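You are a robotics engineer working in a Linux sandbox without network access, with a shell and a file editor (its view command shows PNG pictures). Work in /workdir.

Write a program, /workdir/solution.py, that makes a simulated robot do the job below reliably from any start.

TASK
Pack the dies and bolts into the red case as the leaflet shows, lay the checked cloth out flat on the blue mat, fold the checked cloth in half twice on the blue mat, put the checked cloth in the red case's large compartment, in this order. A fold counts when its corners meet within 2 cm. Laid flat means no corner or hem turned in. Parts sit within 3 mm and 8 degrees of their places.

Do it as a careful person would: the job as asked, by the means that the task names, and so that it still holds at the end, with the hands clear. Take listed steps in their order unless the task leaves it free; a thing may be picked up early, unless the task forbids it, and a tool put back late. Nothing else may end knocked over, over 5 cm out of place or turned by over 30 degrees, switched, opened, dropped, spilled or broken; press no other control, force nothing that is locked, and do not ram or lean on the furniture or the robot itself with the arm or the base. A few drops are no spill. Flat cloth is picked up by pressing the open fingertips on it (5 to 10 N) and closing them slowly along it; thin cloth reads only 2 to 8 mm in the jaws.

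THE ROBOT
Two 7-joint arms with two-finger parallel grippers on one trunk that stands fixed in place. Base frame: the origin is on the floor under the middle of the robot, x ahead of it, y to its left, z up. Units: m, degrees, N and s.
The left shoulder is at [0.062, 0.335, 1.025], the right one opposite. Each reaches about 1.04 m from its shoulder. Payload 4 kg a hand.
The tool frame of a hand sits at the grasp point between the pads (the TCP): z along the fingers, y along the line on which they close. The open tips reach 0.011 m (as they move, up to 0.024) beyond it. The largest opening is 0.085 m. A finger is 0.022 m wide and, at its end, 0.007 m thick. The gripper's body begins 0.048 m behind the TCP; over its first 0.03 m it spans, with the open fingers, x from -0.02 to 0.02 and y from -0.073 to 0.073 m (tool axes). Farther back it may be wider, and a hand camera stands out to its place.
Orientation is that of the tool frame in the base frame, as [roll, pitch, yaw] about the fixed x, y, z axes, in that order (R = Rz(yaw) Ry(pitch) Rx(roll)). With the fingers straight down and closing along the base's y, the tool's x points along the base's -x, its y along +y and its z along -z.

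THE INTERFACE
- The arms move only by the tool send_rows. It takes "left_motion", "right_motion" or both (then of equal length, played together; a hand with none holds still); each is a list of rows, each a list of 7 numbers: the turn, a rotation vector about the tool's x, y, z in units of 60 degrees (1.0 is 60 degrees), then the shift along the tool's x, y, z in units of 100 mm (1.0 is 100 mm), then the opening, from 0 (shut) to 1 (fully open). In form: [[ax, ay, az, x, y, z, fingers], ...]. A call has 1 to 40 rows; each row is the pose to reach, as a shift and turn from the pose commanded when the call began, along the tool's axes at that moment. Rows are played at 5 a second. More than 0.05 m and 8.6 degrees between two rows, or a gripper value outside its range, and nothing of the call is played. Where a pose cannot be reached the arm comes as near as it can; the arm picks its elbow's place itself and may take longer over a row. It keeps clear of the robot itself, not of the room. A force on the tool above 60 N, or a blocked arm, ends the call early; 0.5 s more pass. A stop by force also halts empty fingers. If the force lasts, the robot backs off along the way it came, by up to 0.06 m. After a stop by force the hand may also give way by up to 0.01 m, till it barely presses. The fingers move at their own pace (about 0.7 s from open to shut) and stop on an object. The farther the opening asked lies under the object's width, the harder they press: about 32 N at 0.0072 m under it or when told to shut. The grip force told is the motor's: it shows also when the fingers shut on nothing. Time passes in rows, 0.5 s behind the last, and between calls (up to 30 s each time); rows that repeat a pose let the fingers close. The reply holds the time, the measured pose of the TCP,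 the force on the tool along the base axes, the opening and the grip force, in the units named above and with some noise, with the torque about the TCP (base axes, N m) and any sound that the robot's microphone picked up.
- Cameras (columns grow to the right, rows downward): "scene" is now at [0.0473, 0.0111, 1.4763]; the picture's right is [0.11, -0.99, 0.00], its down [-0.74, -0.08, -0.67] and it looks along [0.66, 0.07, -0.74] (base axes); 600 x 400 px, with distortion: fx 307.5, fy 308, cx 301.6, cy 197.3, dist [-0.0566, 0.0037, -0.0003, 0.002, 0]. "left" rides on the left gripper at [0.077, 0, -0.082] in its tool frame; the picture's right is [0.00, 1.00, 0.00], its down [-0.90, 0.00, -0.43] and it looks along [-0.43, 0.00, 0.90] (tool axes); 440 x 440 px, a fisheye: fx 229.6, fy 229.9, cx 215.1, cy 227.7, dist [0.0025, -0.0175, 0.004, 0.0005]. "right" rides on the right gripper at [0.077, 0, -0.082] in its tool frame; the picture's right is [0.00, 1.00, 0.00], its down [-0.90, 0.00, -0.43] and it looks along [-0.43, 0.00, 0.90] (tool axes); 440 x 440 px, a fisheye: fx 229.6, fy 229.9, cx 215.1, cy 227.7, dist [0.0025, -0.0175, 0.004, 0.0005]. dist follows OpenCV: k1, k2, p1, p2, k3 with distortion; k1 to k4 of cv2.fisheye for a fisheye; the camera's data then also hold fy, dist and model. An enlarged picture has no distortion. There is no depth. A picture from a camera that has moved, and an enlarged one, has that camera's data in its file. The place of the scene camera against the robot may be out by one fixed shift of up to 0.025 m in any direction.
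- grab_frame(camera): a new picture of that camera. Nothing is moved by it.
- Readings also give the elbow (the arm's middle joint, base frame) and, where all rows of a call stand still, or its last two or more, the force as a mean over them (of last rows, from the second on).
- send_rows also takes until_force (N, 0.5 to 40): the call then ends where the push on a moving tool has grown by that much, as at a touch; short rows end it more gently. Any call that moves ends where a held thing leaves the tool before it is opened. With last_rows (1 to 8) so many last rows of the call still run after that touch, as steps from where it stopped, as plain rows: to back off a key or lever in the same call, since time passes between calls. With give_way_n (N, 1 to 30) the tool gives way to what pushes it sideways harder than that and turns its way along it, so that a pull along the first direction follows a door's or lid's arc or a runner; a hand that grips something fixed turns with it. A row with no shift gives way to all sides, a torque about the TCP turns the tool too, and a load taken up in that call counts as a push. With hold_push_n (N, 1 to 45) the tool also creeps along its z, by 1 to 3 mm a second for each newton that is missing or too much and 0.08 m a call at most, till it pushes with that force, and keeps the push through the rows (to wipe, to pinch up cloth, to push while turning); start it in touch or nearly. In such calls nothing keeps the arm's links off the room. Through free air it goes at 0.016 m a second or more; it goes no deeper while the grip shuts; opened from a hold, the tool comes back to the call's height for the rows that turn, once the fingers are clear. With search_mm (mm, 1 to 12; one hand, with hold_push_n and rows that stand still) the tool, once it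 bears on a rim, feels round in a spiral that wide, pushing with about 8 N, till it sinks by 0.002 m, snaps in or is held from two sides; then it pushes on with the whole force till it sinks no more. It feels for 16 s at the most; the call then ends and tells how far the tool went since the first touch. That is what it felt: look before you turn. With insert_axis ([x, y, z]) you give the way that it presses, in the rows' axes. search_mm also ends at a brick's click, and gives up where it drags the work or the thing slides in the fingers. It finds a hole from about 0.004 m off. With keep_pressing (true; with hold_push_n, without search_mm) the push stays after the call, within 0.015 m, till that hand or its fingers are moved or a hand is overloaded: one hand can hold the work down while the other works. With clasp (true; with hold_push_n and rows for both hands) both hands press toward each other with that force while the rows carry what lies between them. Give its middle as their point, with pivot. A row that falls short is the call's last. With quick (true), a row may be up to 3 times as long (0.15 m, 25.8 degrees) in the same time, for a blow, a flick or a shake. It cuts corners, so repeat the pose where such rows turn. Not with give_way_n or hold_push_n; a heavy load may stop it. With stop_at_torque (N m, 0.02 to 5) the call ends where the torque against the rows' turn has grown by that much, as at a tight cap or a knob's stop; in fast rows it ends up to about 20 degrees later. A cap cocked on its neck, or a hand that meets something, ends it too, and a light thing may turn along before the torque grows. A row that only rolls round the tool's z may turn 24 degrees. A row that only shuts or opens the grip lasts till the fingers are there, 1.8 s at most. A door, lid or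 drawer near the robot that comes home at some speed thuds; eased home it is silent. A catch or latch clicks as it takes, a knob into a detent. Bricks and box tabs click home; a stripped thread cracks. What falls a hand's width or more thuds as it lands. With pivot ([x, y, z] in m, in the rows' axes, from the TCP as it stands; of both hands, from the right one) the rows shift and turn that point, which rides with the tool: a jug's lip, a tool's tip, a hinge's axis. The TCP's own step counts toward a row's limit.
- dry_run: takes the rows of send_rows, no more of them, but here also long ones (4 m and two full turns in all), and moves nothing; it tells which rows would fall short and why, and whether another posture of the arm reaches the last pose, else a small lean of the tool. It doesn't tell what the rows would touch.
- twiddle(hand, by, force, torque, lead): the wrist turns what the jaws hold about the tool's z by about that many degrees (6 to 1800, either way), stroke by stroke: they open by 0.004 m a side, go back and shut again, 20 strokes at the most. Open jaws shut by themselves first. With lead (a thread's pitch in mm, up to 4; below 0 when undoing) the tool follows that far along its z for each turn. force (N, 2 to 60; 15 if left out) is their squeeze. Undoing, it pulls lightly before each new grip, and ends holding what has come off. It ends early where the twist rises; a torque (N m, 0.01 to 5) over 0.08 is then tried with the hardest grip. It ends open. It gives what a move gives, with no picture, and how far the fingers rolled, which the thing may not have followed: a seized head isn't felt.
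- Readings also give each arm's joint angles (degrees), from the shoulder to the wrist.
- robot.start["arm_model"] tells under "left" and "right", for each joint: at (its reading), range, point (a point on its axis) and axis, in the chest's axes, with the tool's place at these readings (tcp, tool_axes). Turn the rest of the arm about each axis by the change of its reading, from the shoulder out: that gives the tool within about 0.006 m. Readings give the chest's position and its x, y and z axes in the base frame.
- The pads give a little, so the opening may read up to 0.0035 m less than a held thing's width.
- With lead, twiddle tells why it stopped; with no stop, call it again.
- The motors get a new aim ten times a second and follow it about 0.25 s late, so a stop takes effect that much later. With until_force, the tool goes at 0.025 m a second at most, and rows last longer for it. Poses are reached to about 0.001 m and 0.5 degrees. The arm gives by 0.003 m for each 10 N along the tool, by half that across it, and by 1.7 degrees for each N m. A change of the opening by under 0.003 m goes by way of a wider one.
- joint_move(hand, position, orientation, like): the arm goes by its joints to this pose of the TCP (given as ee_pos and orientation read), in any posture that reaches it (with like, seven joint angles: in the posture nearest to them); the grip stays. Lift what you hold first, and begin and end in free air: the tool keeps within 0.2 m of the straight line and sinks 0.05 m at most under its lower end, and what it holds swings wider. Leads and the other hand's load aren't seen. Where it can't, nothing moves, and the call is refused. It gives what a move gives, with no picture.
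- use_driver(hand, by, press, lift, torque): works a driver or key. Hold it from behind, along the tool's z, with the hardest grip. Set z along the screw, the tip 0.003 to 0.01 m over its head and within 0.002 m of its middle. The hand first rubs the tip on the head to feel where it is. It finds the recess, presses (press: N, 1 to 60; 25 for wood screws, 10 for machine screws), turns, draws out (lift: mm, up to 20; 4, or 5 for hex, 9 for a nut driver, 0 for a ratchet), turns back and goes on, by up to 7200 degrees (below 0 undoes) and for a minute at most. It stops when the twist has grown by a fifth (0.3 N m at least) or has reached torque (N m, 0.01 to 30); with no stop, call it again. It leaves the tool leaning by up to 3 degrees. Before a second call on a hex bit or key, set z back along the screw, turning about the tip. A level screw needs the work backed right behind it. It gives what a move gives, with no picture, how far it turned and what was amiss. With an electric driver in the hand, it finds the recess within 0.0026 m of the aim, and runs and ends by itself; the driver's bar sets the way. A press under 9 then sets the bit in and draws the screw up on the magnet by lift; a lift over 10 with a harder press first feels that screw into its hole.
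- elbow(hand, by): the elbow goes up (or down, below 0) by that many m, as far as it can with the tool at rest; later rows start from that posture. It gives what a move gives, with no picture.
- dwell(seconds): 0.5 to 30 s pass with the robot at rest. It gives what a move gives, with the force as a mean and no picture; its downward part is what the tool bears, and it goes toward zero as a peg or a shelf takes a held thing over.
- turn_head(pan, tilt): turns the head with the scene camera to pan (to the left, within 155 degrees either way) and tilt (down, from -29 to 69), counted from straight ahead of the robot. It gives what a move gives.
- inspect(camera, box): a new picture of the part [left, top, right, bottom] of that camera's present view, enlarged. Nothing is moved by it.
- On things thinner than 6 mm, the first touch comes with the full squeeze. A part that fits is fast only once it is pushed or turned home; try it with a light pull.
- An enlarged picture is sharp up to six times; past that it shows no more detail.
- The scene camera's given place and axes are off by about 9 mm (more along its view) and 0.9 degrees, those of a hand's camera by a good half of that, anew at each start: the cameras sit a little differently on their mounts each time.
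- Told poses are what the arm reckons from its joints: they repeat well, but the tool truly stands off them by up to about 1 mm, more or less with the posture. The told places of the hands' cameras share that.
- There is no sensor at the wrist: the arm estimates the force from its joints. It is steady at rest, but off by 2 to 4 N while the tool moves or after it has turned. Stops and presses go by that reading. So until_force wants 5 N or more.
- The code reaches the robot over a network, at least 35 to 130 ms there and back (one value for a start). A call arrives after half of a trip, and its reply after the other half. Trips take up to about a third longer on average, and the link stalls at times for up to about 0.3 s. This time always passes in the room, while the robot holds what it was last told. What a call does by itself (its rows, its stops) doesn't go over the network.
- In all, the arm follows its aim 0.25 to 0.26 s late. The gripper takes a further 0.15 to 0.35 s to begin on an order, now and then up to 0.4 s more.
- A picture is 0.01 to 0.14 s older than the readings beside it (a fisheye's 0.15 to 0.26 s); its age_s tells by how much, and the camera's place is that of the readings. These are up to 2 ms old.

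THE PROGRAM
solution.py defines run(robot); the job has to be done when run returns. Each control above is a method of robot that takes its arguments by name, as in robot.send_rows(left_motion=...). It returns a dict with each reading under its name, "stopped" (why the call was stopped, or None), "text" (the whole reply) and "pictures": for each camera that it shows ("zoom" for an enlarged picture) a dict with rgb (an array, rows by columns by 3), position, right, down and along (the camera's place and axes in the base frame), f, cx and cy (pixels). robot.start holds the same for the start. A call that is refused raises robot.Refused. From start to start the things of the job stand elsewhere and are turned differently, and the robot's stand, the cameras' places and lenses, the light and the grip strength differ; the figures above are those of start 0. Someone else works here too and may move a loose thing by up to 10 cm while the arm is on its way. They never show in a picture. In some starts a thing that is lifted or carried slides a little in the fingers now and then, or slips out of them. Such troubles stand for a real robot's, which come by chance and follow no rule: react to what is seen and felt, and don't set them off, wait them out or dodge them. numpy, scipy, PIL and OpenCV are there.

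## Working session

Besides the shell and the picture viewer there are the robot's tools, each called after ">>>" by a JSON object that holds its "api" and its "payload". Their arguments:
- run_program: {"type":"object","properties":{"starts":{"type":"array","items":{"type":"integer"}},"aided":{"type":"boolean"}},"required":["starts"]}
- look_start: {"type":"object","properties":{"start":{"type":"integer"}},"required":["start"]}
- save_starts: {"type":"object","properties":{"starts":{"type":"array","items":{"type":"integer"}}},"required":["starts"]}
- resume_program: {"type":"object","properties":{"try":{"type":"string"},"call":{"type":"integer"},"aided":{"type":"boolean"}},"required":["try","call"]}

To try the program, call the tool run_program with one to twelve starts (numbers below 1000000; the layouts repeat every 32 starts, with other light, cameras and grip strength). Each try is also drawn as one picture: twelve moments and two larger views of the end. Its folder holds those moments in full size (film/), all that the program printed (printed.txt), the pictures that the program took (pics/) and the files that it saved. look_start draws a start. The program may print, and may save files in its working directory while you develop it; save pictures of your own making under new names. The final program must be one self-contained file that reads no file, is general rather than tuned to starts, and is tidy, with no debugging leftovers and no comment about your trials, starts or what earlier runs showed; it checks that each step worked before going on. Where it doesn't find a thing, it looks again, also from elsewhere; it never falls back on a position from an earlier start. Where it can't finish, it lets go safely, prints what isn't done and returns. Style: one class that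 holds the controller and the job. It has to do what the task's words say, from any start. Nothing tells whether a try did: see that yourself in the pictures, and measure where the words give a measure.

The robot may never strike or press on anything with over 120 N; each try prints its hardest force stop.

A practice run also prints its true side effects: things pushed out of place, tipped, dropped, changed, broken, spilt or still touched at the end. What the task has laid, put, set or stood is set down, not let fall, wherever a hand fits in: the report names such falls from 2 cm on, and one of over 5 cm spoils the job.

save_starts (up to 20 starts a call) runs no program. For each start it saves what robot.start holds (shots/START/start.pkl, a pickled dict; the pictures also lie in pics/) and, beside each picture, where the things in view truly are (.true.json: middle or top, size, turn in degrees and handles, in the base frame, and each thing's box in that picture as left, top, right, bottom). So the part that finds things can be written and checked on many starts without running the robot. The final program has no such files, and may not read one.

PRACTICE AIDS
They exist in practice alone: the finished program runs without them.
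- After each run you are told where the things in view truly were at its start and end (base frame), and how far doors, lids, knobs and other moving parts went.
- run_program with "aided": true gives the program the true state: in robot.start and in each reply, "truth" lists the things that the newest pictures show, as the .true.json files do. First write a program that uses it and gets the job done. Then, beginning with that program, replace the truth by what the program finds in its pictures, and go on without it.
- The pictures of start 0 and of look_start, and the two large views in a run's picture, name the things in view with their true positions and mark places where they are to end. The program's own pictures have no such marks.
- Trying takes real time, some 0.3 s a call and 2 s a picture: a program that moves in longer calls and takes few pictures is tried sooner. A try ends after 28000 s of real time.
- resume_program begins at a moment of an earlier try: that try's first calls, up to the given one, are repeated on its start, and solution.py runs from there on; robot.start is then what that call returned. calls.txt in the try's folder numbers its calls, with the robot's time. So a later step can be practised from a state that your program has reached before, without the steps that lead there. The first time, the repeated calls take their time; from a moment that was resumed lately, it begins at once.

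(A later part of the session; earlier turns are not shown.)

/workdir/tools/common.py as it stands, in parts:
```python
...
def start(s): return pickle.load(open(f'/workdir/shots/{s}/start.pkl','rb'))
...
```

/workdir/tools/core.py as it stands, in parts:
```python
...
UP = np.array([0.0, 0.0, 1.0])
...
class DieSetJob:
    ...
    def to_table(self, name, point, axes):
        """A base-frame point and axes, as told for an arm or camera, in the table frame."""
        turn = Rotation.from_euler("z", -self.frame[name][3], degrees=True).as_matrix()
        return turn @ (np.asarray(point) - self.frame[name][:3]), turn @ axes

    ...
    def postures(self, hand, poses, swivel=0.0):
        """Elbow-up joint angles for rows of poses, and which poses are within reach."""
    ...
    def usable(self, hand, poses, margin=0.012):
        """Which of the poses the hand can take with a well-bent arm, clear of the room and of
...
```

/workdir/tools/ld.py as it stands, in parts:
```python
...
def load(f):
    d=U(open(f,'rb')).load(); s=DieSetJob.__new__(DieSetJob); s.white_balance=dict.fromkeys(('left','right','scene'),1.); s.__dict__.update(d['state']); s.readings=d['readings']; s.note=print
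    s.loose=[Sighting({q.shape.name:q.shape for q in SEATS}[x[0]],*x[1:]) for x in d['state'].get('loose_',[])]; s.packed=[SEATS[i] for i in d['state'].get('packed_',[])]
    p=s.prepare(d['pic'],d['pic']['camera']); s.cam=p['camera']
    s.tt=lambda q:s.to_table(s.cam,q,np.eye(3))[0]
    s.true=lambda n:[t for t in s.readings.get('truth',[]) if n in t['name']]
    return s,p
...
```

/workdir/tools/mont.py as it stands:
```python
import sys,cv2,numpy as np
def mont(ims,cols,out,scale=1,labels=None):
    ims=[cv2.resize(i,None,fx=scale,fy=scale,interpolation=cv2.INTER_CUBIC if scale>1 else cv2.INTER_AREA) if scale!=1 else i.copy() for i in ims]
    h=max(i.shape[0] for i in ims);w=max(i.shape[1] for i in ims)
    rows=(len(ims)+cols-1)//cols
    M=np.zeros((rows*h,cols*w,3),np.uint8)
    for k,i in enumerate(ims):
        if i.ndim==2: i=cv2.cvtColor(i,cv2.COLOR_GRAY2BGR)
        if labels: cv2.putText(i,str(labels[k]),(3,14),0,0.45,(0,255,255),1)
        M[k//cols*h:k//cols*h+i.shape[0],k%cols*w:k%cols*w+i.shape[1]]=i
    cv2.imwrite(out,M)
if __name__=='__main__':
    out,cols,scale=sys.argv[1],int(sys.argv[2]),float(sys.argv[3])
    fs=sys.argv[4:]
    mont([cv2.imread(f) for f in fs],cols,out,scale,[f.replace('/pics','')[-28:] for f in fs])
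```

```bash
cd /workdir; cat src/10_arm.py
```

```text
class DieSetJob:
    """The controller of the two arms, and the job that they do."""

    def __init__(self, robot):
        self.robot = robot
        self.readings = dict(robot.start)
        self.arm_model = robot.start["arm_model"]
        self.gap = dict.fromkeys(HANDS, OPEN)
        # The table frame (x, y, z, heading) in the base frame, as each arm and the head see it.
        self.frame = {name: np.array([0, 0, USUAL_TABLE_HEIGHT, 0]) for name in (*HANDS, "scene")}
        # How each camera truly sits on its mount: a shift and a turn in the camera's own axes.
        self.mount = {name: np.zeros(6) for name in self.frame}
        self.white_balance = dict.fromkeys(self.frame, 1.0)
        # The told place and axes of each hand's camera in its tool frame.
        self.lens = {}
        self.first_pictures = {name: self.prepare(robot.start["pictures"][name], name)
                               for name in self.frame}
        self.table_ends = [-np.inf, np.inf]
        self.front_edge = -MAT_HALF[0]
        self.near_hand, self.far_hand = HANDS
        self.rest = {}
        self.resting_arm = {}
        self.case = None
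        self.loose = []
        self.mirages = []
        self.lost_at = SEARCH_SPOTS[0]
        self.setbacks = 0
        self.packer = None
        self.packed = []
        self.fixtures = np.zeros((0, 2))
        self.heap = np.zeros((0, 2))
        self.lifted_by = []
        self.nip = 0.0015
        self.undoing = True
        self.chance = np.random.default_rng(0)

    # ------------------------------------------------------------------ readings

    def call(self, control, **arguments):
        reply = getattr(self.robot, control)(**arguments)
        self.readings.update(reply)
        return reply

    def to_table(self, name, point, axes):
        """A base-frame point and axes, as told for an arm or camera, in the table frame."""
        turn = Rotation.from_euler("z", -self.frame[name][3], degrees=True).as_matrix()
        return turn @ (np.asarray(point) - self.frame[name][:3]), turn @ axes

    def joints(self, hand):
        return np.array(self.readings[hand + "_joint angles"], float)

    def is_flipped(self, hand):
        return self.joints(hand)[1::2].min() < 0

    def width(self, hand):
        return self.readings[hand + "_gripper_width"]

    def shoulder(self, hand):
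        point = np.add(self.readings["chest position"], self.arm_model[hand]["point"][1])
        return self.to_table(hand, point, np.eye(3))[0]

    def outward(self, hand, points):
        """The heading from the hand's shoulder to points."""
        return bearing(np.asarray(points)[..., :2] - self.shoulder(hand)[:2])

    def handedness(self, hand):
        """+1 where the arm's first and last joints count to the left, else -1."""
        return np.sign(self.arm_model[hand]["axis"][0][2])

    def pose(self, hand):
        """The hand's measured pose; its heading counts on as the wrist is wound."""
        place = self.to_table(hand, self.readings[hand + "_ee_pos"], np.eye(3))[0]
        roll, pitch, yaw = self.readings[hand + "_orientation"]
        wound = self.outward(hand, place) + 0.5 * self.handedness(hand) * self.joints(hand)[6]
        heading = wound + wrap(yaw - self.frame[hand][3] - wound)
        return np.array([*place, heading, -pitch, wrap(roll - 180), self.gap[hand]])

    def nearest_hand(self, point):
        return min(HANDS, key=lambda hand: length(self.shoulder(hand)[:2] - point[:2]))

    def other(self, hand):
        return HANDS[1 - HANDS.index(hand)]

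    # ------------------------------------------------------------------ the arms' model

    def chain(self, hand, joints):
        """For rows of joint angles: the joints' points and axes, the TCP and the tool's axes."""
        model = self.arm_model[hand]
        shift, turn = self.to_table(hand, self.readings["chest position"], np.eye(3))
        turn = np.tile(turn, (len(joints), 1, 1))
        points, axes = [], []
        for point, axis, angles in zip(np.array(model["point"]), unit(np.array(model["axis"])),
                                       np.radians(joints - model["at"]).T):
            points.append(turn @ point + shift)
            axes.append(turn @ axis)
            turn = turn @ Rotation.from_rotvec(angles[:, None] * axis).as_matrix()
            shift = points[-1] - turn @ point
        return (np.stack(points, 1), np.stack(axes, 1), turn @ model["tcp"] + shift,
                turn @ np.transpose(model["tool_axes"]))

    def follow(self, hand, joints, poses, rounds, swivels=True):
        """Joint angles that reach the poses by the least change, as the arm itself picks them.

        Also tells which of them get there, with some play left in every joint."""
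        goal_axes = tool_axes(poses)
        for _ in range(rounds):
            points, axes, tcp, tool = self.chain(hand, joints)
            twist = Rotation.from_matrix(goal_axes @ tool.transpose(0, 2, 1)).as_rotvec()
            error = np.concatenate([poses[..., :3] - tcp, 0.3 * twist], axis=1)
            effect = np.concatenate([np.cross(axes, tcp[:, None] - points), 0.3 * axes], axis=2)
            effect[:, 2] *= swivels
            square = effect.transpose(0, 2, 1) @ effect + 2e-5 * np.eye(6)
            step = np.degrees(effect @ np.linalg.solve(square, error[..., None]))[..., 0]
            joints = joints + step / np.maximum(1, np.abs(step).max(1, keepdims=True) / 20)
        low, high = np.transpose(self.arm_model[hand]["range"])
        play = np.minimum(joints - low, high - joints).min(1)
        return joints, (length(error) < 0.002) & (play > 6) & (joints[:, 3] > 15)

    def postures(self, hand, poses, swivel=0.0):
        """Elbow-up joint angles for rows of poses, and which poses are within reach."""
        out = self.outward(hand, poses[:, :3] - 0.3 * tool_axes(poses)[:, :, 2])
        sign = self.handedness(hand)
        seeds = np.stack(np.broadcast_arrays(
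            sign * (out + self.frame[hand][3]) + 0.6 * swivel, 35.0, swivel, 80.0, -0.6 * swivel,
            60.0, sign * wrap(poses[:, HEADING] - out)), axis=1)
        return self.follow(hand, seeds, poses, 14, swivels=False)

    def hand_balls(self, poses):
        """The middles of the balls that cover a hand, for rows of poses."""
        x, y, y_by_gap, z, z_by_reach, _ = HAND_BALLS.T
        gap = poses[:, GAP, None]
        local = np.stack(np.broadcast_arrays(x, y + y_by_gap * gap,
                                             z + z_by_reach * tip_reach(gap)), axis=-1)
        return poses[:, None, :3] + local @ tool_axes(poses).transpose(0, 2, 1)

    def arm_balls(self, hand, joints, poses):
        """The middles of the balls that cover the hand, the upper arm and the forearm."""
        points = self.chain(hand, joints)[0]
        upper_arm = np.linspace(points[:, 1], points[:, 3], 5, endpoint=False, axis=1)
        forearm = np.linspace(points[:, 3], points[:, 5], 6, axis=1)
        return np.concatenate([self.hand_balls(poses), upper_arm, forearm], axis=1)

    def room_clearance(self, balls):
        """Room left to walls at the table's ends, to the table, and to the leaflet's stand."""
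        x, y, z = np.moveaxis(balls, -1, 0)
        sides = np.minimum(y - self.table_ends[0], self.table_ends[1] - y)
        behind = MAT_HALF[0] + 0.04 + 0.45 * z - x
        return np.minimum((np.minimum(sides, behind) - ARM_RADII).min(-1),
                          (z - ARM_RADII + 0.012)[..., FINGER_BALLS:].min(-1))

    def arms_clearance(self, balls, others):
        """Room left between two arms, each given by the middles of its balls."""
        radii = ARM_RADII[FINGER_BALLS:]
        gaps = length(balls[..., FINGER_BALLS:, None, :] - others[..., None, FINGER_BALLS:, :])
        return (gaps - radii[:, None] - radii).min((-1, -2))

    def usable(self, hand, poses, margin=0.012):
        """Which of the poses the hand can take with a well-bent arm, clear of the room and of
        the other arm's resting place."""
        joints, reached = self.postures(hand, poses)
        balls = self.arm_balls(hand, joints, poses)
        apart = self.arms_clearance(balls, self.resting_arm[self.other(hand)]) > 0.02
        bent = (joints[:, 1::2] > (8, 30, 18)).all(1) & (joints[:, 5] < 104)
        unwound = (np.abs(joints[:, 4]) < 100) & (np.abs(joints[:, 6]) < 158)
        return reached & bent & unwound & apart & (self.room_clearance(balls) > margin)

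    def sweep(self, hand, joints, path):
        """From each of several postures: the arm's balls along a path, and how well it fares there.

        What counts is the room left, and that no joint comes near a point where it could flip."""
        swept, merits = [], []
        for pose in path:
            poses = np.tile(pose, (len(joints), 1))
            joints, reached = self.follow(hand, joints, poses, 3)
            swept.append(self.arm_balls(hand, joints, poses))
            elbow = np.abs(swept[-1][:, ELBOW_BALL, Y, None] - self.table_ends).min(1) - ELBOW_ROOM
            room = np.minimum(self.room_clearance(swept[-1]), elbow).clip(None, AMPLE)
            ease = np.min([joints[:, 1] - 4, 55 - np.abs(joints[:, 2]), joints[:, 5] - 10], axis=0)
            merits.append(room + 3e-4 * ease.clip(-25, 0) - 0.05 * ~reached)
        return np.array(swept), np.array(merits)

    def rehearse(self, ways):
        """Whether the arms get along their ways safely, how well, and the postures in which they
        best set out: an elbow drifts as its hand moves, so it may have to be swivelled beforehand."""
        paths, swivels = self.paths(ways, 0.045), np.arange(-45.0, 46, 15)
        starts, swept, merits = [], [], []
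        for hand, shape in zip(HANDS, ((-1, 1), (1, -1))):
            now, joints = self.pose(hand), self.joints(hand)
            postures, reached = self.postures(hand, np.tile(now, (len(swivels), 1)), swivels)
            starts.append(np.vstack([joints, postures[reached & (hand in ways) & ~self.is_flipped(hand)]]))
            balls, merit = self.sweep(hand, starts[-1], [now, *paths.get(hand, [])])
            swept.append(balls)
            merits.append((merit.min(0).reshape(shape), merit[0, 0]))
        apart = np.minimum(2 * self.arms_clearance(swept[0][:, :, None], swept[1][:, None]) - AMPLE, AMPLE)
        merits.append((apart.min(0), apart[0, 0, 0]))
        safe = sum(least < min(at_first, 0) - 0.011 for least, at_first in merits) == 0
        efforts = [np.abs(joints - joints[0]).max(1) for joints in starts]
        merit = sum(least for least, _ in merits) - np.add.outer(*(2e-5 * e + 0.002 * (e > 0) for e in efforts))
        best = np.unravel_index(np.argmax(safe + merit), merit.shape)
        postures = {hand: joints[index] for hand, joints, index in zip(HANDS, starts, best) if index}
        return safe[best], merit[best], postures

    # ------------------------------------------------------------------ moving

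    def unwound(self, hand, pose, before):
        """The pose with its heading counted the way that the wrist can get there."""
        pose = np.array(pose, float)
        small_turn = abs(wrap(pose[HEADING] - before[HEADING])) < 20
        middle = before[HEADING] if small_turn else self.outward(hand, pose)
        pose[HEADING] = middle + wrap(pose[HEADING] - middle)
        return pose

    def paths(self, ways, step):
        """Cuts each hand's way (a list of poses) into rows, the hands keeping in step."""
        paths = {hand: [self.pose(hand)] for hand in ways}
        for goals in zip(*ways.values()):
            goals = {hand: self.unwound(hand, goal, paths[hand][-1])
                     for hand, goal in zip(ways, goals)}
            moves = np.abs([goal - paths[hand][-1] for hand, goal in goals.items()])
            turns = np.hypot(moves[:, HEADING] + moves[:, ROLL], moves[:, PITCH])
            count = int(np.ceil(max(length(moves[:, :3]).max() / step, turns.max() / 8, 1) - 1e-6))
            for hand, goal in goals.items():
                rows = np.linspace(paths[hand][-1], goal, count + 1)[1:]
                paths[hand].extend(changed(rows, gap=goal[GAP]))
        return {hand: np.array(path[1:]) for hand, path in paths.items()}

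    def move(self, ways, step=0.045, **options):
        """Moves hands straight from pose to pose; returns why they stopped early, or None."""
        for _ in range(10):
            paths, motions = self.paths(ways, step), {}
            for hand, path in paths.items():
                now, rows = self.pose(hand), path[:40]
                axes = tool_axes(now)
                turns = Rotation.from_matrix(axes.T @ tool_axes(rows)).as_rotvec(degrees=True)
                motions[hand + "_motion"] = np.column_stack([
                    turns / 60, (rows[:, :3] - now[:3]) @ axes / 0.1,
                    np.clip(rows[:, GAP] / OPEN, 0, 1)]).tolist()
                self.gap[hand] = rows[-1, GAP]
            reply = self.call("send_rows", **motions, **options)
            emptied = re.search(r"row (\d+) \((\w+).*left the tool", reply["stopped"] or "")
            short = re.search(r"row (\d+):.*?short by ([\d.]+) m", reply["text"])
            # Whoever carries a thing checks the grip afterwards, and a corner cut on the way does
            # no harm: such moves are seen through.
            if emptied:
                self.lost_at = self.pose(emptied[2])[:2]
            elif reply["stopped"]:
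                return reply["stopped"]
            elif short and (float(short[2]) > 0.015 or int(short[1]) == len(path)):
                return short[0]
            done = int(emptied[1]) - 1 if emptied else int(short[1]) if short else 40
            if done >= len(path):
                return None
            ways = {hand: path[done:] for hand, path in paths.items()}
        return "the arm keeps falling short"

    def swing_to(self, hand, pose, joints):
        """Takes the arm to a pose by its joints, ending in the given posture."""
        frame = self.frame[hand]
        position = at_height(turned(pose[:2], frame[3]), pose[Z]) + frame[:3]
        orientation = wrap(np.array([180 + pose[ROLL], -pose[PITCH], pose[HEADING] + frame[3]]))
        self.call("joint_move", hand=hand, position=position.tolist(),
                  orientation=orientation.tolist(), like=joints.tolist())

    def swivel(self, hand, angle):
        """Swings the elbow round; near the table in small steps, which keep the hand in its place."""
        pose, now = self.pose(hand), self.joints(hand)[2]
        count = int(abs(angle - now) / (20 if pose[Z] < 0.12 or self.has_hold(hand) else 50)) + 1
        for step in np.linspace(now, angle, count + 1)[1:]:
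            with contextlib.suppress(self.robot.Refused):
                self.swing_to(hand, pose, self.postures(hand, pose[None], step)[0][0])

    def unflip(self, hand):
        """Rights an arm that has bent the wrong way: high up, drawn in, and by way of a straight wrist."""
        self.move({hand: [changed(self.pose(hand), z=0.2)]})
        out = self.outward(hand, np.zeros(2))
        station = np.array([*self.shoulder(hand)[:2] + 0.42 * direction(out), 0.25, out, 0, 0, OPEN])
        righted = self.postures(hand, station[None])[0][0]
        straight = np.append(righted[:4], self.joints(hand)[4:] * (1, 0.1, 1))
        _, _, tcp, axes = self.chain(hand, straight[None])
        self.swing_to(hand, poses_from(tcp, Rotation.from_matrix(axes), OPEN)[0], straight)
        self.swing_to(hand, station, righted)

    def go(self, *alternatives, step=0.045):
        """Moves hands along the first of some alternative ways that leaves room, or else the best.

        What is not safe in one go is done by halves, with the elbows set anew in between."""
        rehearsed = []
        for ways in alternatives:
            rehearsed.append((*self.rehearse(ways), ways))
            if rehearsed[-1][1] > 3 * AMPLE - 0.001:
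                break
        safe, _, postures, ways = max(rehearsed, key=lambda result: result[:2])
        if _ < 0 or not safe: self.note("TIGHT", round(_, 3), int(safe))
        if not safe:
            halves = {hand: np.array_split(path, 2) for hand, path in self.paths(ways, step).items()}
            for paths in zip(*halves.values()):
                if len(paths[0]) < 3:
                    raise RuntimeError("there is no room for the arms")
                self.go(dict(zip(halves, paths)), step=step)
            return
        for hand, joints in postures.items():
            self.swivel(hand, joints[2])
        if stopped := self.move(ways, step):
            raise RuntimeError(f"an arm is held up ({stopped})")

    def travel(self, goals, height=0.11):
        """Takes hands to their goals above the things on the table: together, in turn, or by way
        of their resting places."""
        def way(hand, manner):
            now, goal = self.pose(hand), goals[hand]
            up, over = (changed(pose, z=max(pose[Z], height)) for pose in (now, goal))
            between = {"straight": [], "first": [over], "last": [up], "round": [self.rest[hand]]}
            return [up, *between[manner], over, goal, goal, goal]

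        for hand in filter(self.is_flipped, goals):
            self.unflip(hand)
        manners = [("straight",) * 2, ("first", "last"), ("last", "first"), ("round",) * 2]
        self.go(*({hand: way(hand, manner) for hand, manner in zip(goals, both)}
                  for both in manners[:len(goals) ** 2]))
```

```bash
cd /workdir; sed -n 246,408p src/40_cloth.py
```

```text
        """Ways on which hands take the cloth through stations (a point for each hand), and a cost.

        At each station the hands are turned from the given poses, and may be given a lean: a level
        vector that tells which way the fingers slant, and how far."""
        ways, worst = {hand: [] for hand in poses}, 0.0
        for index, (station, turn) in enumerate(zip(stations, np.broadcast_to(turns, len(stations)))):
            choices = {}
            for (hand, pose), point in zip(poses.items(), station):
                heading = pose[HEADING] + turn
                pitch = min(pose[PITCH], 24) if leans is None else leans[index] @ direction(heading)
                choices[hand] = self.hold_choices(hand, point, heading, pitch)
            chosen, cost = self.pair_up(choices)
            if chosen is None:
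                return None, np.inf
            worst = max(worst, cost)
            for hand, pose in chosen.items():
                ways[hand].append(pose)
        return ways, worst

    def carry(self, poses, stations, turns=0.0, leans=None, step=0.028):
        """Takes the cloth, pinched in the given poses, through stations; True if it stays held."""
        ways, _ = self.plan_carry(poses, stations, turns, leans)
        if ways is None:
            raise RuntimeError("the arms cannot carry the cloth that way")
        self.note("CARRY", *[np.array(way)[:, 3:6].round().astype(int).tolist() for way in ways.values()])
        self.go(ways, step=step)
        return all(self.has_hold(hand) for hand in poses)

    def abreast(self, middles, across, span):
        """Stations for both hands on either side of the middles, the left one toward `across`."""
        half = at_height(direction(across) * span / 2, 0)
        return np.stack([middles + half, middles - half], axis=1)

    def hoist(self, poses, over, goal, turn, span, lean=None):
        """Lifts the cloth in both hands over a spot, and turns it on the way to a goal."""
        left, right = (fingertips(pose) for pose in poses.values())
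        shares = np.linspace(0, 1, int(abs(turn) / 25) + 2)
        middles = np.linspace(at_height(over, goal[Z]), goal, len(shares))
        stations = self.abreast(middles, bearing(left - right) + shares * turn, span)
        return self.carry(poses, stations, shares * turn, None if lean is None else [lean] * len(shares))

    def trailing(self, end, heading, hang, drag):
        """Points through which a hanging cloth is laid down, drawn straight on the way.

        Its lower edge comes down on a shallow slope, so that it trails and does not tuck under."""
        profile = [(hang + drag + 0.04, hang + 0.04), (hang + drag + 0.035, hang + 0.012),
                   (hang + drag - 0.035, hang - 0.018), (drag, 0.025), (0, 0.007)]
        return np.array([at_height(end - back * direction(heading), z) for back, z in profile])

    def over_edge(self, end, hang):
        """Points through which a hanging cloth is drawn up over the table's front edge and laid
        down.  The edge strokes its lower hem straight."""
        profile = [(self.front_edge - 0.04, hang + 0.04), (self.front_edge - 0.04, hang / 2),
                   (self.front_edge + 0.06, hang / 4 + 0.01), (end[X] - 0.03, 0.025), (end[X], end[Z])]
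        return np.array([(x, end[Y], z) for x, z in profile])

    def strain(self, stations):
        """A cost for how far out, and how far across each other, stations take the arms."""
        shoulders = np.array([self.shoulder(hand)[:2] for hand in HANDS])
        points = np.array(stations)[..., :2]
        crossed = np.abs(wrap(bearing(points[:, 0] - points[:, 1]) - bearing(shoulders[0] - shoulders[1])))
        out = np.maximum(length(points - shoulders).max(0) - 0.7, 0)
        if crossed.max() > 110 or out.max() > 0.26:
            return np.inf
        return 1000 * (out ** 2).sum() + 2 * max(crossed.max() - 45, 0)

    # ------------------------------------------------------------------ spreading the cloth

    def trail_out(self, spot, end=None, heading=None):
        """Lifts the cloth by one spot and trails it out, across the mat unless told otherwise.
        A corner comes last."""
        poses = self.handiest({hand: self.spot_choices(hand, spot, 0.04) for hand in HANDS})
        hand, = poses
        if end is None:
            heading = 180 + 45 * np.sign(self.shoulder(hand)[Y])
            end = 0.13 * direction(heading)
        if self.pinch(poses):
            points = at_height(0.9 * spot, 0.25), *self.trailing(end, heading, 0.28, 0.06)
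            self.carry(poses, [[point] for point in points],
                       wrap(self.outward(hand, np.zeros(2)) - poses[hand][HEADING]), step=0.035)
        self.let_go([hand])

    def hem_ends(self, cloth, tip):
        """The far ends of the two nearly straight stretches of outline that meet at a tip."""
        start = np.argmin(length(cloth.outline - tip.point))
        for sense in (1, -1):
            run = np.roll(cloth.outline, -start, axis=0)[::sense][4:230]
            bend = np.abs(wrap(bearing(run[10:] - run[:-10]) - bearing(run[10:] - tip.point)))
            yield run[np.argmax(np.append(bend, 99) > 30)]

    def pairs_to_lift(self, cloth):
        """Pairs of points to lift the cloth by, with the odds that they lie on one hem."""
        pairs = []
        for first, second in itertools.combinations(cloth.tips, 2):
            chord = second.point - first.point
            slants = wrap(np.array([first.inward - bearing(chord), bearing(-chord) - second.inward]))
            askew = min(np.abs(wrap(slants - side)).max() for side in (45, -45))
            odds = (0.1, 0.3, 1.0)[first.corner + second.corner] * np.interp(askew, (15, 45), (1, 0.5))
            odds *= np.interp(length(chord), (0.07, 0.1, 0.25, 0.275, 0.3), (0, 0.8, 1, 1, 0.05))
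            pairs.append((odds, np.array([first.point, second.point])))
        for tip in cloth.tips:
            for end in self.hem_ends(cloth, tip) if tip.corner else ():
                odds = np.interp(length(end - tip.point), (0.09, 0.12, 0.2), (0, 0.45, 0.7))
                pairs.append((odds, np.array([tip.point, end])))
        for points in self.lifted_by[-1:]:
            pairs = [(odds * (0.3 if odds < 0.8 and length(pair[:, None] - points).min(1).max() < 0.06
                              else 1), pair) for odds, pair in pairs]
        return sorted((pair for pair in pairs if pair[0] > 0.12), key=lambda pair: -pair[0])

    def plan_spread(self, cloth, points, gap):
        """How to lift the cloth by two points, the left hand's first, and which way to lay it.

        It is laid toward the side that the held hem faces, or that hem would end turned over."""
        chord = bearing(points[0] - points[1])
        facing = np.sign((points.mean(0) - cloth.outline.mean(0)) @ direction(chord + 90))
        options = []
        for across in (0, 90, 180):
            heading = across + 90 * facing
            place = CLOTH_PLACE - (0.015 * (across != 90), 0)
            end = place + 0.125 * direction(heading)
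            middles = (self.trailing(end, heading, 0.24, 0.035) if heading
                       else self.over_edge(at_height(end, 0.007), 0.24))
            cost = self.strain(self.abreast(middles, across, 0.22)) + 0.3 * abs(wrap(across - chord))
            backhand = (heading != 0) * (220 if cloth.area > 0.6 * CLOTH_SIDE ** 2 else 50)
            options.append((cost + backhand + self.strain([points]), across, middles))
        cost, across, middles = min(options, key=lambda option: option[0])
        if np.isinf(cost):
            return cost, None, across, middles
        poses, awkward = self.pair_up({
            hand: self.tip_choices(hand, cloth, point, chord + 90, gap)
            for hand, point in zip(HANDS, points)}, gap + 0.005)
        if poses and length(fingertips(poses["left"]) - fingertips(poses["right"])) < 0.09:
            cost = np.inf
        return cost + awkward, poses, across, middles

    def span(self):
        return length(fingertips(self.pose("left")) - fingertips(self.pose("right")))

    def draw_taut(self, across):
        """Moves the hands apart till the cloth pulls, or as far as one hem could reach."""
        outward = at_height(direction(across), 0) * max(CLOTH_SIDE - self.span(), 0.002) / 2
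        self.move({hand: [changed(self.pose(hand), sign * outward)]
                   for hand, sign in zip(HANDS, (1, -1))}, 0.004, until_force=5)

    def spread_once(self, cloth, gap):
        """Lifts the cloth in both hands and lays it down again; False if a pinch missed."""
        plans = [(odds, *self.plan_spread(cloth, points, gap))
                 for odds, pair in self.pairs_to_lift(cloth)[:5] for points in (pair, pair[::-1])]
        plans = [plan for plan in plans if np.isfinite(plan[1])]
        if not plans:
            self.trail_out(self.spot_by_edge(cloth))
            return True
        odds, cost, poses, across, middles = max(plans, key=lambda plan: plan[0] - plan[1] / 600)
        self.note("PAIR", odds, cost, across, [fingertips(p)[:2] for p in poses.values()], [p[3:5] for p in poses.values()])
        caught = self.pinch(poses, np.mean([fingertips(pose)[:2] for pose in poses.values()], axis=0))
        if caught:
            left, right = (fingertips(self.pose(hand)) for hand in HANDS)
            turn = wrap(across - bearing(left - right))
            lean = 30 * unit(middles[-1, :2] - middles[0, :2])
            over = at_height(middles[[0, -1]].mean(0), 0.28)
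            if self.hoist(poses, over, (over + middles[0]) / 2, turn, min(self.span() - 0.005, 0.22), lean):
                self.draw_taut(across)
            self.note("SPAN", self.span(), [self.width(h) for h in HANDS])
```

```bash
cd /workdir; grep -n TIGHT runs/052_start*/log.txt | cut -c10-260
```

```text
start232/log.txt:16:[14 41s 56r] TIGHT -0.041 0
start232/log.txt:18:[15 46s 59r] TIGHT -0.041 0
start232/log.txt:19:[15 46s 59r] TIGHT -0.041 0
start235/log.txt:72:[51 153s 471r] TIGHT -0.044 0
start235/log.txt:77:[55 162s 519r] TIGHT -0.025 0
start235/log.txt:78:[55 162s 519r] TIGHT -0.025 0
start235/log.txt:79:[55 162s 519r] TIGHT -0.023 0
start237/log.txt:180:[121 364s 1157r] TIGHT -0.261 0
start237/log.txt:181:[121 364s 1157r] TIGHT -0.211 0
start237/log.txt:183:[122 370s 1187r] TIGHT -0.211 0
start237/log.txt:185:[123 373s 1206r] TIGHT -0.211 0
start237/log.txt:186:[123 373s 1206r] TIGHT -0.1 0
start237/log.txt:229:[153 468s 1458r] TIGHT -0.04 0
start237/log.txt:231:[154 473s 1478r] TIGHT -0.041 0
start237/log.txt:233:[155 475s 1487r] TIGHT -0.04 0
start237/log.txt:235:[156 477s 1494r] TIGHT -0.04 0
start277/log.txt:176:[114 336s 968r] TIGHT -0.038 0
start277/log.txt:177:[114 336s 969r] TIGHT -0.037 0
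start277/log.txt:178:[114 336s 969r] TIGHT -0.037 0
start277/log.txt:180:[115 339s 982r] TIGHT -0.037 0
start277/log.txt:184:[117 350s 1045r] TIGHT -0.001 1
start281/log.txt:236:[156 477s 1332r] TIGHT -0.038 1
start289/log.txt:19:[17 48s 69r] TIGHT -0.042 0
start289/log.txt:20:[17 48s 69r] TIGHT -0.042 0
start289/log.txt:22:[18 50s 72r] TIGHT -0.043 0
start290/log.txt:78:[59 168s 402r] TIGHT -0.04 0
start290/log.txt:80:[60 173s 434r] TIGHT -0.04 0
start290/log.txt:82:[61 176s 454r] TIGHT -0.04 0
start290/log.txt:84:[62 178s 471r] TIGHT -0.04 0
start312/log.txt:135:[98 284s 784r] TIGHT -0.038 0
start312/log.txt:136:[98 284s 784r] TIGHT -0.038 0
start312/log.txt:137:[98 284s 784r] TIGHT -0.038 0
start312/log.txt:138:[98 284s 784r] TIGHT -0.038 0
```

```bash
cd /workdir; cat exp/dev.py; cat exp/w1.py; cat tools/ld.py; cat src/00_head.py
```

```text
import os, time, json, pickle, traceback
np.set_printoptions(precision=4, suppress=True, linewidth=200)
class Dev(DieSetJob):
    CAP=1000; REAL=3000
    def __init__(self, robot):
        self.n=0; self.t0=time.time(); self.log=open('log.txt','w'); self.pics=0
        super().__init__(robot); pickle.dump(dict(robot.start),open('start.pkl','wb'))
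    def note(self,*a):
        print(f"[{self.n} {self.readings['clock']:.0f}s {time.time()-self.t0:.0f}r]",*a,file=self.log,flush=True)
    def state(self):
        return {k:v for k,v in self.__dict__.items() if k not in('robot','log','readings','first_pictures','t0','pics','loose','packed')}|dict(mirages=[],loose_=[(x.shape.name,*x[1:]) for x in self.loose],packed_=[SEATS.index(x) for x in self.packed])
    def call(self,control,**kw):
        self.n+=1
        if self.readings['clock']>self.CAP or time.time()-self.t0>self.REAL or os.path.exists('/workdir/STOP'): raise TimeoutError('cap')
        r=super().call(control,**kw)
        if control in('grab_frame','inspect'):
            p=dict(next(iter(r['pictures'].values())),camera=kw['camera'])
            pickle.dump(dict(pic=p,state=self.state(),readings={k:v for k,v in self.readings.items() if k!='pictures'}),open(f'p{self.n:03d}.pkl','wb'))
            self.note(' ',control,kw)
        else:
            hs=[h for h in HANDS if h+'_motion' in kw or kw.get('hand')==h]
            self.note(' ',control,{k:(len(v) if 'motion' in k else v) for k,v in kw.items() if k not in('position','orientation','like','hand')},*[f"{h[0]}{self.pose(h).round(4)} F{r[h+'_ft_force']} w{r[h+'_gripper_width']} g{r[h+'_grasp_force']} e{self.to_table(h,r[h+'_elbow'],np.eye(3))[0].round(2)} j{self.joints(h).round().astype(int).tolist()}" for h in hs],(r['stopped'] or '')[:150],{k:v for k,v in r.items() if not k.startswith(('left_','right_','chest','head')) and 'joints allow' not in k and k not in('stopped','text','clock','truth','pictures')} or '')
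        return r
    def true(self,name):
        return [t for t in self.readings.get('truth',[]) if name in t['name']]
    def tt(self,p): return self.to_table(self.near_hand,p,np.eye(3))[0]
    def own(self):
        c=self.true('checked cloth')
        return np.array([self.tt(p) for p in c[0]['own_corners']]) if c else np.full((4,3),9.)
    def peek(self,box=None):
        p=self.first_pictures['scene']
        px=self.project(p,np.array([[-.2,.25,0],[-.2,-.25,0],[.2,.25,.36],[.2,-.25,.36]]) if box is None else np.array(box))
        self.call('inspect',camera='scene',box=[int(v) for v in (*np.maximum(px.min(0),0),*np.minimum(px.max(0),(600,400)))])
    def look_at_cloth(self,*a,**k):
        c=super().look_at_cloth(*a,**k); t=self.true('checked cloth')
        self.note('CLOTH',c and round(c.area,4),self.own().round(3).tolist(),t and (t[0]['lies_open'],t[0]['top_z']))
        return c
    @classmethod
    def resume(cls,robot,run,upto=9999):
        import glob,re
        if '_' not in run:
            key=lambda d:abs(np.array(pickle.load(open(sorted(glob.glob(d+'/p*.pkl'))[-1],'rb'))['readings']['head pan, tilt'])-robot.start['head pan, tilt']).sum()
            run=min(glob.glob(f'/workdir/runs/{run}_*'),key=key).split('/')[-1]; print(run)
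        s=cls.__new__(cls); d=pickle.load(open([f for f in sorted(glob.glob(f'/workdir/runs/{run}/p*.pkl')) if int(f[-7:-4])<=upto][-1],'rb'))
        s.__dict__.update(d['state']); s.loose=[Sighting({q.shape.name:q.shape for q in SEATS}[x[0]],*x[1:]) for x in d['state'].get('loose_',[])]; s.packed=[SEATS[i] for i in d['state'].get('packed_',[])]; s.robot=robot; s.n=0; s.t0=time.time(); s.log=open('log.txt','w')
        s.readings={**d['readings'],**robot.start}
        st=pickle.load(open(glob.glob(f"/workdir/runs/*_start{run.split('start')[1]}/start.pkl")[0],'rb'))
        now=s.readings; s.readings=st; s.first_pictures={n:s.prepare(st['pictures'][n],n) for n in s.frame}; s.readings=now
        s.gap={h:(s.width(h) if s.readings[h+'_grasp_force']<3 else 0) for h in HANDS}
        return s
class E(Dev):
    REAL=3900; CAP=2500
    def move_on(self,seen,seat):
        super().move_on(seen,seat)
        self.note('TRUE',[(self.tt(t['centre']).round(3).tolist(),t['tilt']) for t in self.true(seat.shape.name) if 'centre' in t])
    def has_shape(self,c,size,limit):
        if c is not None: self.note('SHAPE',size,round(1000*length(self.flaws(c,size)).max(),1),round(1000*limit,1))
        return super().has_shape(c,size,limit)
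    def iron(self,*a): self.note('IRON',a[2]); return super().iron(*a)
    def trail_out(self,*a): self.note('TRAIL',*a); return super().trail_out(*a)
    def turn_over(self,*a): self.note('TURN'); return super().turn_over(*a)
    def stow_cloth(self,*a): self.note('STOW'); return super().stow_cloth(*a)
    def pinch(self,*a):
        r=super().pinch(*a); self.note('PINCH',r,[self.width(h) for h in a[0]]); return r
    def is_stowed(self):
        r=super().is_stowed(); self.note('CLOTH',0,self.own().round(3).tolist(),(0,)); self.note('RESULT',r); return r
def run(robot):
    s=E(robot)
    try: s.work()
    except Exception: s.note(traceback.format_exc()); print('EXC')
import sys,pickle,glob,re; sys.path.insert(0,'/workdir/tools')
from core import *
import core
from mont import mont
np.set_printoptions(precision=4,suppress=True,linewidth=200)
class U(pickle.Unpickler):
    def find_class(s,m,n):
        try: return super().find_class(m,n)
        except Exception: return getattr(core,n)
def load(f):
    d=U(open(f,'rb')).load(); s=DieSetJob.__new__(DieSetJob); s.white_balance=dict.fromkeys(('left','right','scene'),1.); s.__dict__.update(d['state']); s.readings=d['readings']; s.note=print
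    s.loose=[Sighting({q.shape.name:q.shape for q in SEATS}[x[0]],*x[1:]) for x in d['state'].get('loose_',[])]; s.packed=[SEATS[i] for i in d['state'].get('packed_',[])]
    p=s.prepare(d['pic'],d['pic']['camera']); s.cam=p['camera']
    s.tt=lambda q:s.to_table(s.cam,q,np.eye(3))[0]
    s.true=lambda n:[t for t in s.readings.get('truth',[]) if n in t['name']]
    return s,p
def top(s,p,c=(0,0),half=.18,step=.001,z=.003):
    return np.nan_to_num(s.colours(p,at_height(level_grid(c,half,step),z)))[::-1,::-1,::-1].clip(0,255).astype(np.uint8).copy()
def bgr(p): return p['rgb'][...,::-1].astype(np.uint8).copy()
def recal(d):
    """calibration of an old run, redone with the present code"""
    fs=sorted(glob.glob(d+'/p*.pkl')); s,_=load(fs[7]); st=pickle.load(open(f"/workdir/shots/{d.split('start')[1]}/start.pkl",'rb'))
    for k in (0,3):
        V=[load(f)[1] for f in fs[k:k+3]]; h=V[0]['camera']; s.readings=st; V=[s.prepare(st['pictures'][h],h)]+V; s.readings=load(fs[k+2])[0].readings; s.chance=np.random.default_rng(0); s.e=s.calibrate(h,V)
    return s
def upd(f,s0):
    s,p=load(f); s.frame=s0.frame; s.mount=s0.mount; s.white_balance=s0.white_balance; s.chance=np.random.default_rng(0); return s,p
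"""Packs the die set into the red case, then spreads, folds and stows the checked cloth.

Places are given in the table frame: its origin lies on the table top under the middle of
the blue mat, x points away from the robot, y to the left and z up.  A hand's pose is the
vector (x, y, z, heading, pitch, roll, gap): the camera's side of the hand faces the
heading, the fingers lean toward it by the pitch, and the gap is the opening asked for.
"""

import contextlib
import itertools
import re
from collections import namedtuple

import cv2
import numpy as np
from scipy import ndimage
from scipy.optimize import least_squares
from scipy.spatial.transform import Rotation

HANDS = ("left", "right")
X, Y, Z, HEADING, PITCH, ROLL, GAP = range(7)
UP = np.array([0.0, 0.0, 1.0])
# A rectangle's corners: far left, near left, near right, far right.
CORNERS = np.array([(1, 1), (-1, 1), (-1, -1), (1, -1)])
OPEN = 0.085
WRIST_BACK = 0.312
EASY_REACH = 0.68
FINGER_WIDTH = 0.022
PAD = (0.007, 0.0375)
USUAL_TABLE_HEIGHT = 0.74
MAT_HALF = np.array([0.183, 0.178])
MAT_TOP = 0.002
MAT_COLOUR = np.array([73, 101, 130])

# Balls that cover a hand, in its tool frame: x, y, y per unit of gap, z, z per unit of the
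# fingertips' reach, radius.  The first FINGER_BALLS of them are the fingers' ends.
HAND_BALLS = np.array(
    [(x, side * 0.004, side * 0.5, z, 1, 0.005) for side in (-1, 1)
     for x in (-0.007, 0, 0.007) for z in (-0.004, -0.013)]
    + [(x, side * 0.007, side * 0.5, z, 1, 0.008) for side in (-1, 1)
       for x in (-0.005, 0.005) for z in (-0.024, -0.035)]
    + [ball for side in (-1, 1) for ball in (
        (0, side * 0.014, side * 0.5, -0.050, 1, 0.016),
        (0, side * 0.030, side * 0.35, -0.056, 0.5, 0.020),
        (0, side * 0.043, side * 0.13, -0.072, 0, 0.021),
        (0.055, side * 0.028, 0, -0.155, 0, 0.026))]
    + [(0, 0, 0, -0.075, 0, 0.032), (0, 0, 0, -0.11, 0, 0.043), (0, 0, 0, -0.16, 0, 0.047),
       (0, 0, 0, -0.21, 0, 0.047), (0, 0, 0, -0.26, 0, 0.05), (0.079, 0, 0, -0.093, 0, 0.028)])
FINGER_BALLS = 20
ARM_RADII = np.concatenate([HAND_BALLS[:, -1], np.full(11, 0.06)])
ELBOW_BALL = -6
ELBOW_ROOM = 0.095
# Room beyond this is of no further use.
AMPLE = 0.004

# A turned part as it stands: its drums (radius, from height, to height), its bore (radius,
# height of the floor) and further circles that show on it (radius, height).
Shape = namedtuple("Shape", "name radius height drums bore rims")
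# A part as seen: the middle of its lower end, its axis, and how well the pictures bore it out.
Sighting = namedtuple("Sighting", "shape base axis support")
# A part's place, from the case's middle, with the radius and the height of the hole's mouth.
Seat = namedtuple("Seat", "shape place radius height")

# The die set as the leaflet shows it, and in its order.
DIE_SIZES = (("small", 0.010, 0.022, 0.0628), ("medium", 0.0125, 0.024, 0.0107),
             ("large", 0.016, 0.027, -0.0517))
BOLT = Shape("bolt", 0.0065, 0.043, ((0.0038, 0, 0.035), (0.0065, 0.035, 0.0424)), (0, 0),
             ((0.0059, 0.043), (0.0033, 0.043)))
DIE_HOLE = 0.00425
SEATS = (
    [Seat(Shape(f"{size} socket die", r + 0.005, h, ((r + 0.005, 0, h),), (r, 0.0065),
                ((r, h - 0.0005), (DIE_HOLE, 0.0065))), (0.1195, y), r + 0.006, 0.014)
     for size, r, h, y in DIE_SIZES]
    + [Seat(Shape(f"{size} spigot die", r + 0.002, h, ((r + 0.002, 0, 0.007), (r, 0.007, h - 0.0034)),
                  (0, 0), ((r - 0.002, h), (DIE_HOLE, h))), (0.0604, y), r + 0.003, 0.014)
       for size, r, h, y in DIE_SIZES]
    + [Seat(BOLT, (0.0905, y), 0.0046, 0.023) for y in (-0.019, 0.038)])
SHAPES = list(dict.fromkeys(seat.shape for seat in SEATS))
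CASE_HALF = np.array([0.155, 0.093])
CASE_HEIGHT = 0.024
CASE_FLOOR = 0.004
BUSH_RADIUS = 0.0075
DIVIDER = 0.026
COMPARTMENT = np.array([-0.063, 0.0])
# Where the hands look for loose things: on the mat, and on the table's free side.
SEARCH_SPOTS = np.array([(-0.05, 0.3), (-0.05, 0.09), (0.07, 0.27), (-0.04, -0.1), (0.07, 0.0)])

CLOTH_SIDE = 0.265
LAYER = 0.002
# How far the first red lines run from a hem.
LINES = np.array([0.029, 0.0635, 0.098])
CLOTH_PLACE = np.array([-0.015, 0.0])
CLOTH_ROOM = np.array([0.15, 0.16])
CREASE_PLACE = np.array([-0.015, 0.0])
PINCH_GAP = 0.03
SCOOP_GAP = 0.052
SCOOP_PUSH = 14
# So much of the cloth's edge is taken up between the fingers by a scoop.
HEM = 0.039
# Fingers on cloth always lean a little: their edges take it along, where flat ends would slide.
LEANS = (-24, -18, -12, *range(12, 66, 6))
MAP_STEP = 0.001
MAP_HALF = MAT_HALF - 0.004

# A tip of the cloth's outline: where it is, the heading into the cloth, the angle between
# its sides, and whether it is one of the cloth's own corners.
Tip = namedtuple("Tip", "point inward angle corner")
# The cloth as seen on the mat: maps of how deep a spot lies within it and of its red
# lines, its outline (anticlockwise), its area and its tips.
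Cloth = namedtuple("Cloth", "depth lines outline area tips")
```

```bash
cd /workdir; sed -n 10,20p runs/052_start232/log.txt | cut -c1-250; echo; sed -n 168,184p runs/052_start277/log.txt | cut -c1-250
```

```text
[9 33s 41r]   send_rows {'right_motion': 17, 'left_motion': 17} l[  0.0082   0.0664   0.1794 -97.1      7.9      0.       0.085 ] F[0.1, -0.2, 0.6] w0.0853 g0.0 e[-0.28  0.22  0.49] j[7, 61, -22, 32, 11, 87, 78] r[-0.3268 -0.5282  0.1999 -0.0558 -0. 
[10 33s 42r]   grab_frame {'camera': 'left'}
[11 36s 46r]   send_rows {'right_motion': 13, 'left_motion': 13} l[ -0.1186   0.0652   0.2004 -39.3     31.5      6.3      0.085 ] F[0.2, -0.6, 1.8] w0.0853 g0.0 e[-0.48  0.24  0.67] j[9, 24, -10, 108, -4, 17, 24] r[-0.3278 -0.5281  0.2001 -0.0558 -0
[12 36s 47r]   grab_frame {'camera': 'left'}
[13 41s 51r]   send_rows {'right_motion': 17, 'left_motion': 17} l[-0.0414 -0.0544  0.1787 52.6     7.7     0.2     0.085 ] F[0.4, 1.2, 1.8] w0.0853 g0.1 e[-0.35  0.04  0.49] j[38, 60, 30, 34, -18, 88, -75] r[-0.3277 -0.5279  0.2001 -0.0558 -0.     -
[14 41s 54r]   grab_frame {'camera': 'left'}
[14 41s 56r] TIGHT -0.041 0
[15 46s 59r]   send_rows {'right_motion': 8, 'left_motion': 8} l[-0.1333  0.0534  0.1313 16.0001 47.4    -0.5     0.06  ] F[-0.7, 0.7, 2.8] w0.0605 g0.0 e[-0.58 -0.05  0.55] j[81, 50, 57, 117, 12, 3, -74] r[-0.3273 -0.5271  0.2001  0.3442  0.3    -0.
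[15 46s 59r] TIGHT -0.041 0
[15 46s 59r] TIGHT -0.041 0
[15 46s 59r] Traceback (most recent call last):

[111 325s 932r]   inspect {'camera': 'left', 'box': [106, 56, 334, 287]}
[111 325s 932r] CLOTH 0.0271 [[-0.168, -0.036, 0.031], [-0.165, -0.058, 0.003], [0.054, -0.054, 0.003], [-0.055, 0.088, 0.005]] (0.39, 0.782)
[111 325s 934r] PAIR 0.8258490497076968 216.74514303073005 90 [array([-0.112 ,  0.0489]), array([-0.153, -0.032])] [array([-24.2319, -18.    ]), array([-9.2319, 42.    ])]
[112 332s 941r]   send_rows {'right_motion': 17, 'left_motion': 17} l[ -0.1036   0.0451   0.0322 -24.0894 -17.9      0.1      0.03  ] F[0.1, -0.9, -0.9] w0.0297 g0.0 e[-0.28  0.13  0.45] j[22, 67, -4, 47, 4, 84, -1] r[-0.1708 -0.0292  0.0303 -9.1036 
[113 335s 958r]   send_rows {'left_motion': 10, 'right_motion': 10, 'hold_push_n': 8} l[ -0.1103   0.0361   0.03   -24.1894 -17.7      0.3      0.    ] F[2.6, 3.3, 7.1] w0.0068 g3.1 e[-0.28  0.13  0.45] j[23, 66, -4, 48, 4, 83, -2] r[-0.163  -0.017  
[114 336s 967r]   send_rows {'left_motion': 2, 'right_motion': 2} l[ -0.113    0.0325   0.0352 -24.3894 -18.1      0.       0.    ] F[-0.3, -0.6, -1.6] w0.0015 g24.6 e[-0.28  0.13  0.46] j[23, 66, -4, 48, 3, 84, -2] r[-0.1631 -0.017   0.0349 -9.5036 
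[114 336s 967r] PINCH True [0.0015, 0.0024]
[114 336s 968r] CARRY [[-24, 24, 0], [-11, 24, -12], [18, 12, -36]] [[-24, -12, 36], [-11, 12, 36], [18, 36, 0]]
[114 336s 968r] TIGHT -0.038 0
[114 336s 969r] TIGHT -0.037 0
[114 336s 969r] TIGHT -0.037 0
[115 339s 982r]   send_rows {'left_motion': 4, 'right_motion': 4} l[ -0.0682   0.0327   0.1261 -24.1894  -3.8     -0.1      0.    ] F[-0.2, -1.2, -2.5] w0.0015 g24.8 e[-0.32  0.16  0.53] j[21, 54, -4, 55, 4, 75, 0] r[ -0.1081  -0.0237   0.1269 -14.30
[115 339s 982r] TIGHT -0.037 0
[115 339s 982r] TROUBLE there is no room for the arms
[116 343s 1009r]   send_rows {'left_motion': 3, 'right_motion': 3, 'until_force': 8} l[ -0.0682   0.0323   0.0327 -24.1894  -3.8     -0.1      0.    ] F[1.1, 0.3, 3.1] w0.0015 g24.2 e[-0.29  0.15  0.5 ] j[21, 60, -4, 60, 4, 64, -1] r[ -0.1079  -0.022
[117 350s 1045r]   send_rows {'left_motion': 7, 'right_motion': 7} l[ -0.0685   0.032    0.0715 -24.1894  -3.8     -0.1      0.0135] F[0.0, 0.7, 0.2] w0.0136 g0.0 e[-0.3   0.15  0.51] j[21, 57, -4, 58, 4, 69, -1] r[ -0.1078  -0.0235   0.0746 -14.3036
[117 350s 1045r] TIGHT -0.001 1
```

```bash
cd /workdir; grep -n "def take_turn" -A14 src/*.py | cut -d- -f3- ; cat tools/core.py | head -5; cat tools/build.py; cat > tools/t40.py <<'E'
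from ld import *
s,p=load('../runs/052_start232/p014.pkl')
T=pickle.load(open('../runs/052_start232/start.pkl','rb'))['truth']
P=[s.to_table('left',t['centre'],np.eye(3))[0] for t in T if ('die' in t['name'] or 'bolt' in t['name']) and 'case' not in t['name'] and 'centre' in t]
c=[c for c in P if c[1]<.205][0]; h='left'
for pt in range(0,70,5):
    g=np.array([*c+UP*.015,0,pt,0,.06]); g[0]-=.012*np.sin(np.radians(pt)); g[2]-=.012*(1-np.cos(np.radians(pt)))
    print(pt,s.usable(h,g[None]),s.postures(h,g[None])[0].round())
print(c)
E
cd tools; python3 t40.py
```

```text
src/20_vision.py:252:    def take_turn(self, hand, goal, height=0.11):
        """Takes one hand to a pose, while the other one makes room."""
        self.travel({**self.rest, hand: goal}, height)
"""Packs the die set into the red case, then spreads, folds and stows the checked cloth.

Places are given in the table frame: its origin lies on the table top under the middle of
the blue mat, x points away from the robot, y to the left and z up.  A hand's pose is the
vector (x, y, z, heading, pitch, roll, gap): the camera's side of the hand faces the
import sys,glob
src=''.join(open(f).read() for f in sorted(glob.glob('/workdir/src/*.py')))
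open('/workdir/tools/core.py','w').write(src)
for f in sys.argv[1:]: src+='\n'+open(f).read()
open('/workdir/solution.py','w').write(src)
0 [ True] [[ 20.  46.   0.  95.  -0.  40. -20.]]
5 [ True] [[ 22.  43.   0. 100.   3.  32. -24.]]
10 [ True] [[ 23.  42.   0. 106.  10.  24. -31.]]
15 [False] [[ 24.  41.   0. 111.  23.  16. -46.]]
20 [False] [[ 26.  40.   0. 115.  55.  11. -79.]]
25 [False] [[  28.   41.    0.  120.  105.   12. -130.]]
30 [False] [[  30.   41.    0.  124.  130.   19. -158.]]
35 [False] [[  32.   43.    0.  128.  140.   28. -170.]]
40 [False] [[  34.   46.    0.  131.  145.   38. -178.]]
45 [False] [[  36.   50.    0.  134.  146.   48. -183.]]
50 [False] [[  38.   54.    0.  136.  146.   58. -187.]]
55 [False] [[  40.   59.    0.  138.  145.   68. -191.]]
60 [False] [[  42.   64.    0.  138.  143.   77. -195.]]
65 [False] [[  44.   69.    0.  138.  140.   85. -199.]]
[-0.1775  0.0815  0.014 ]
```

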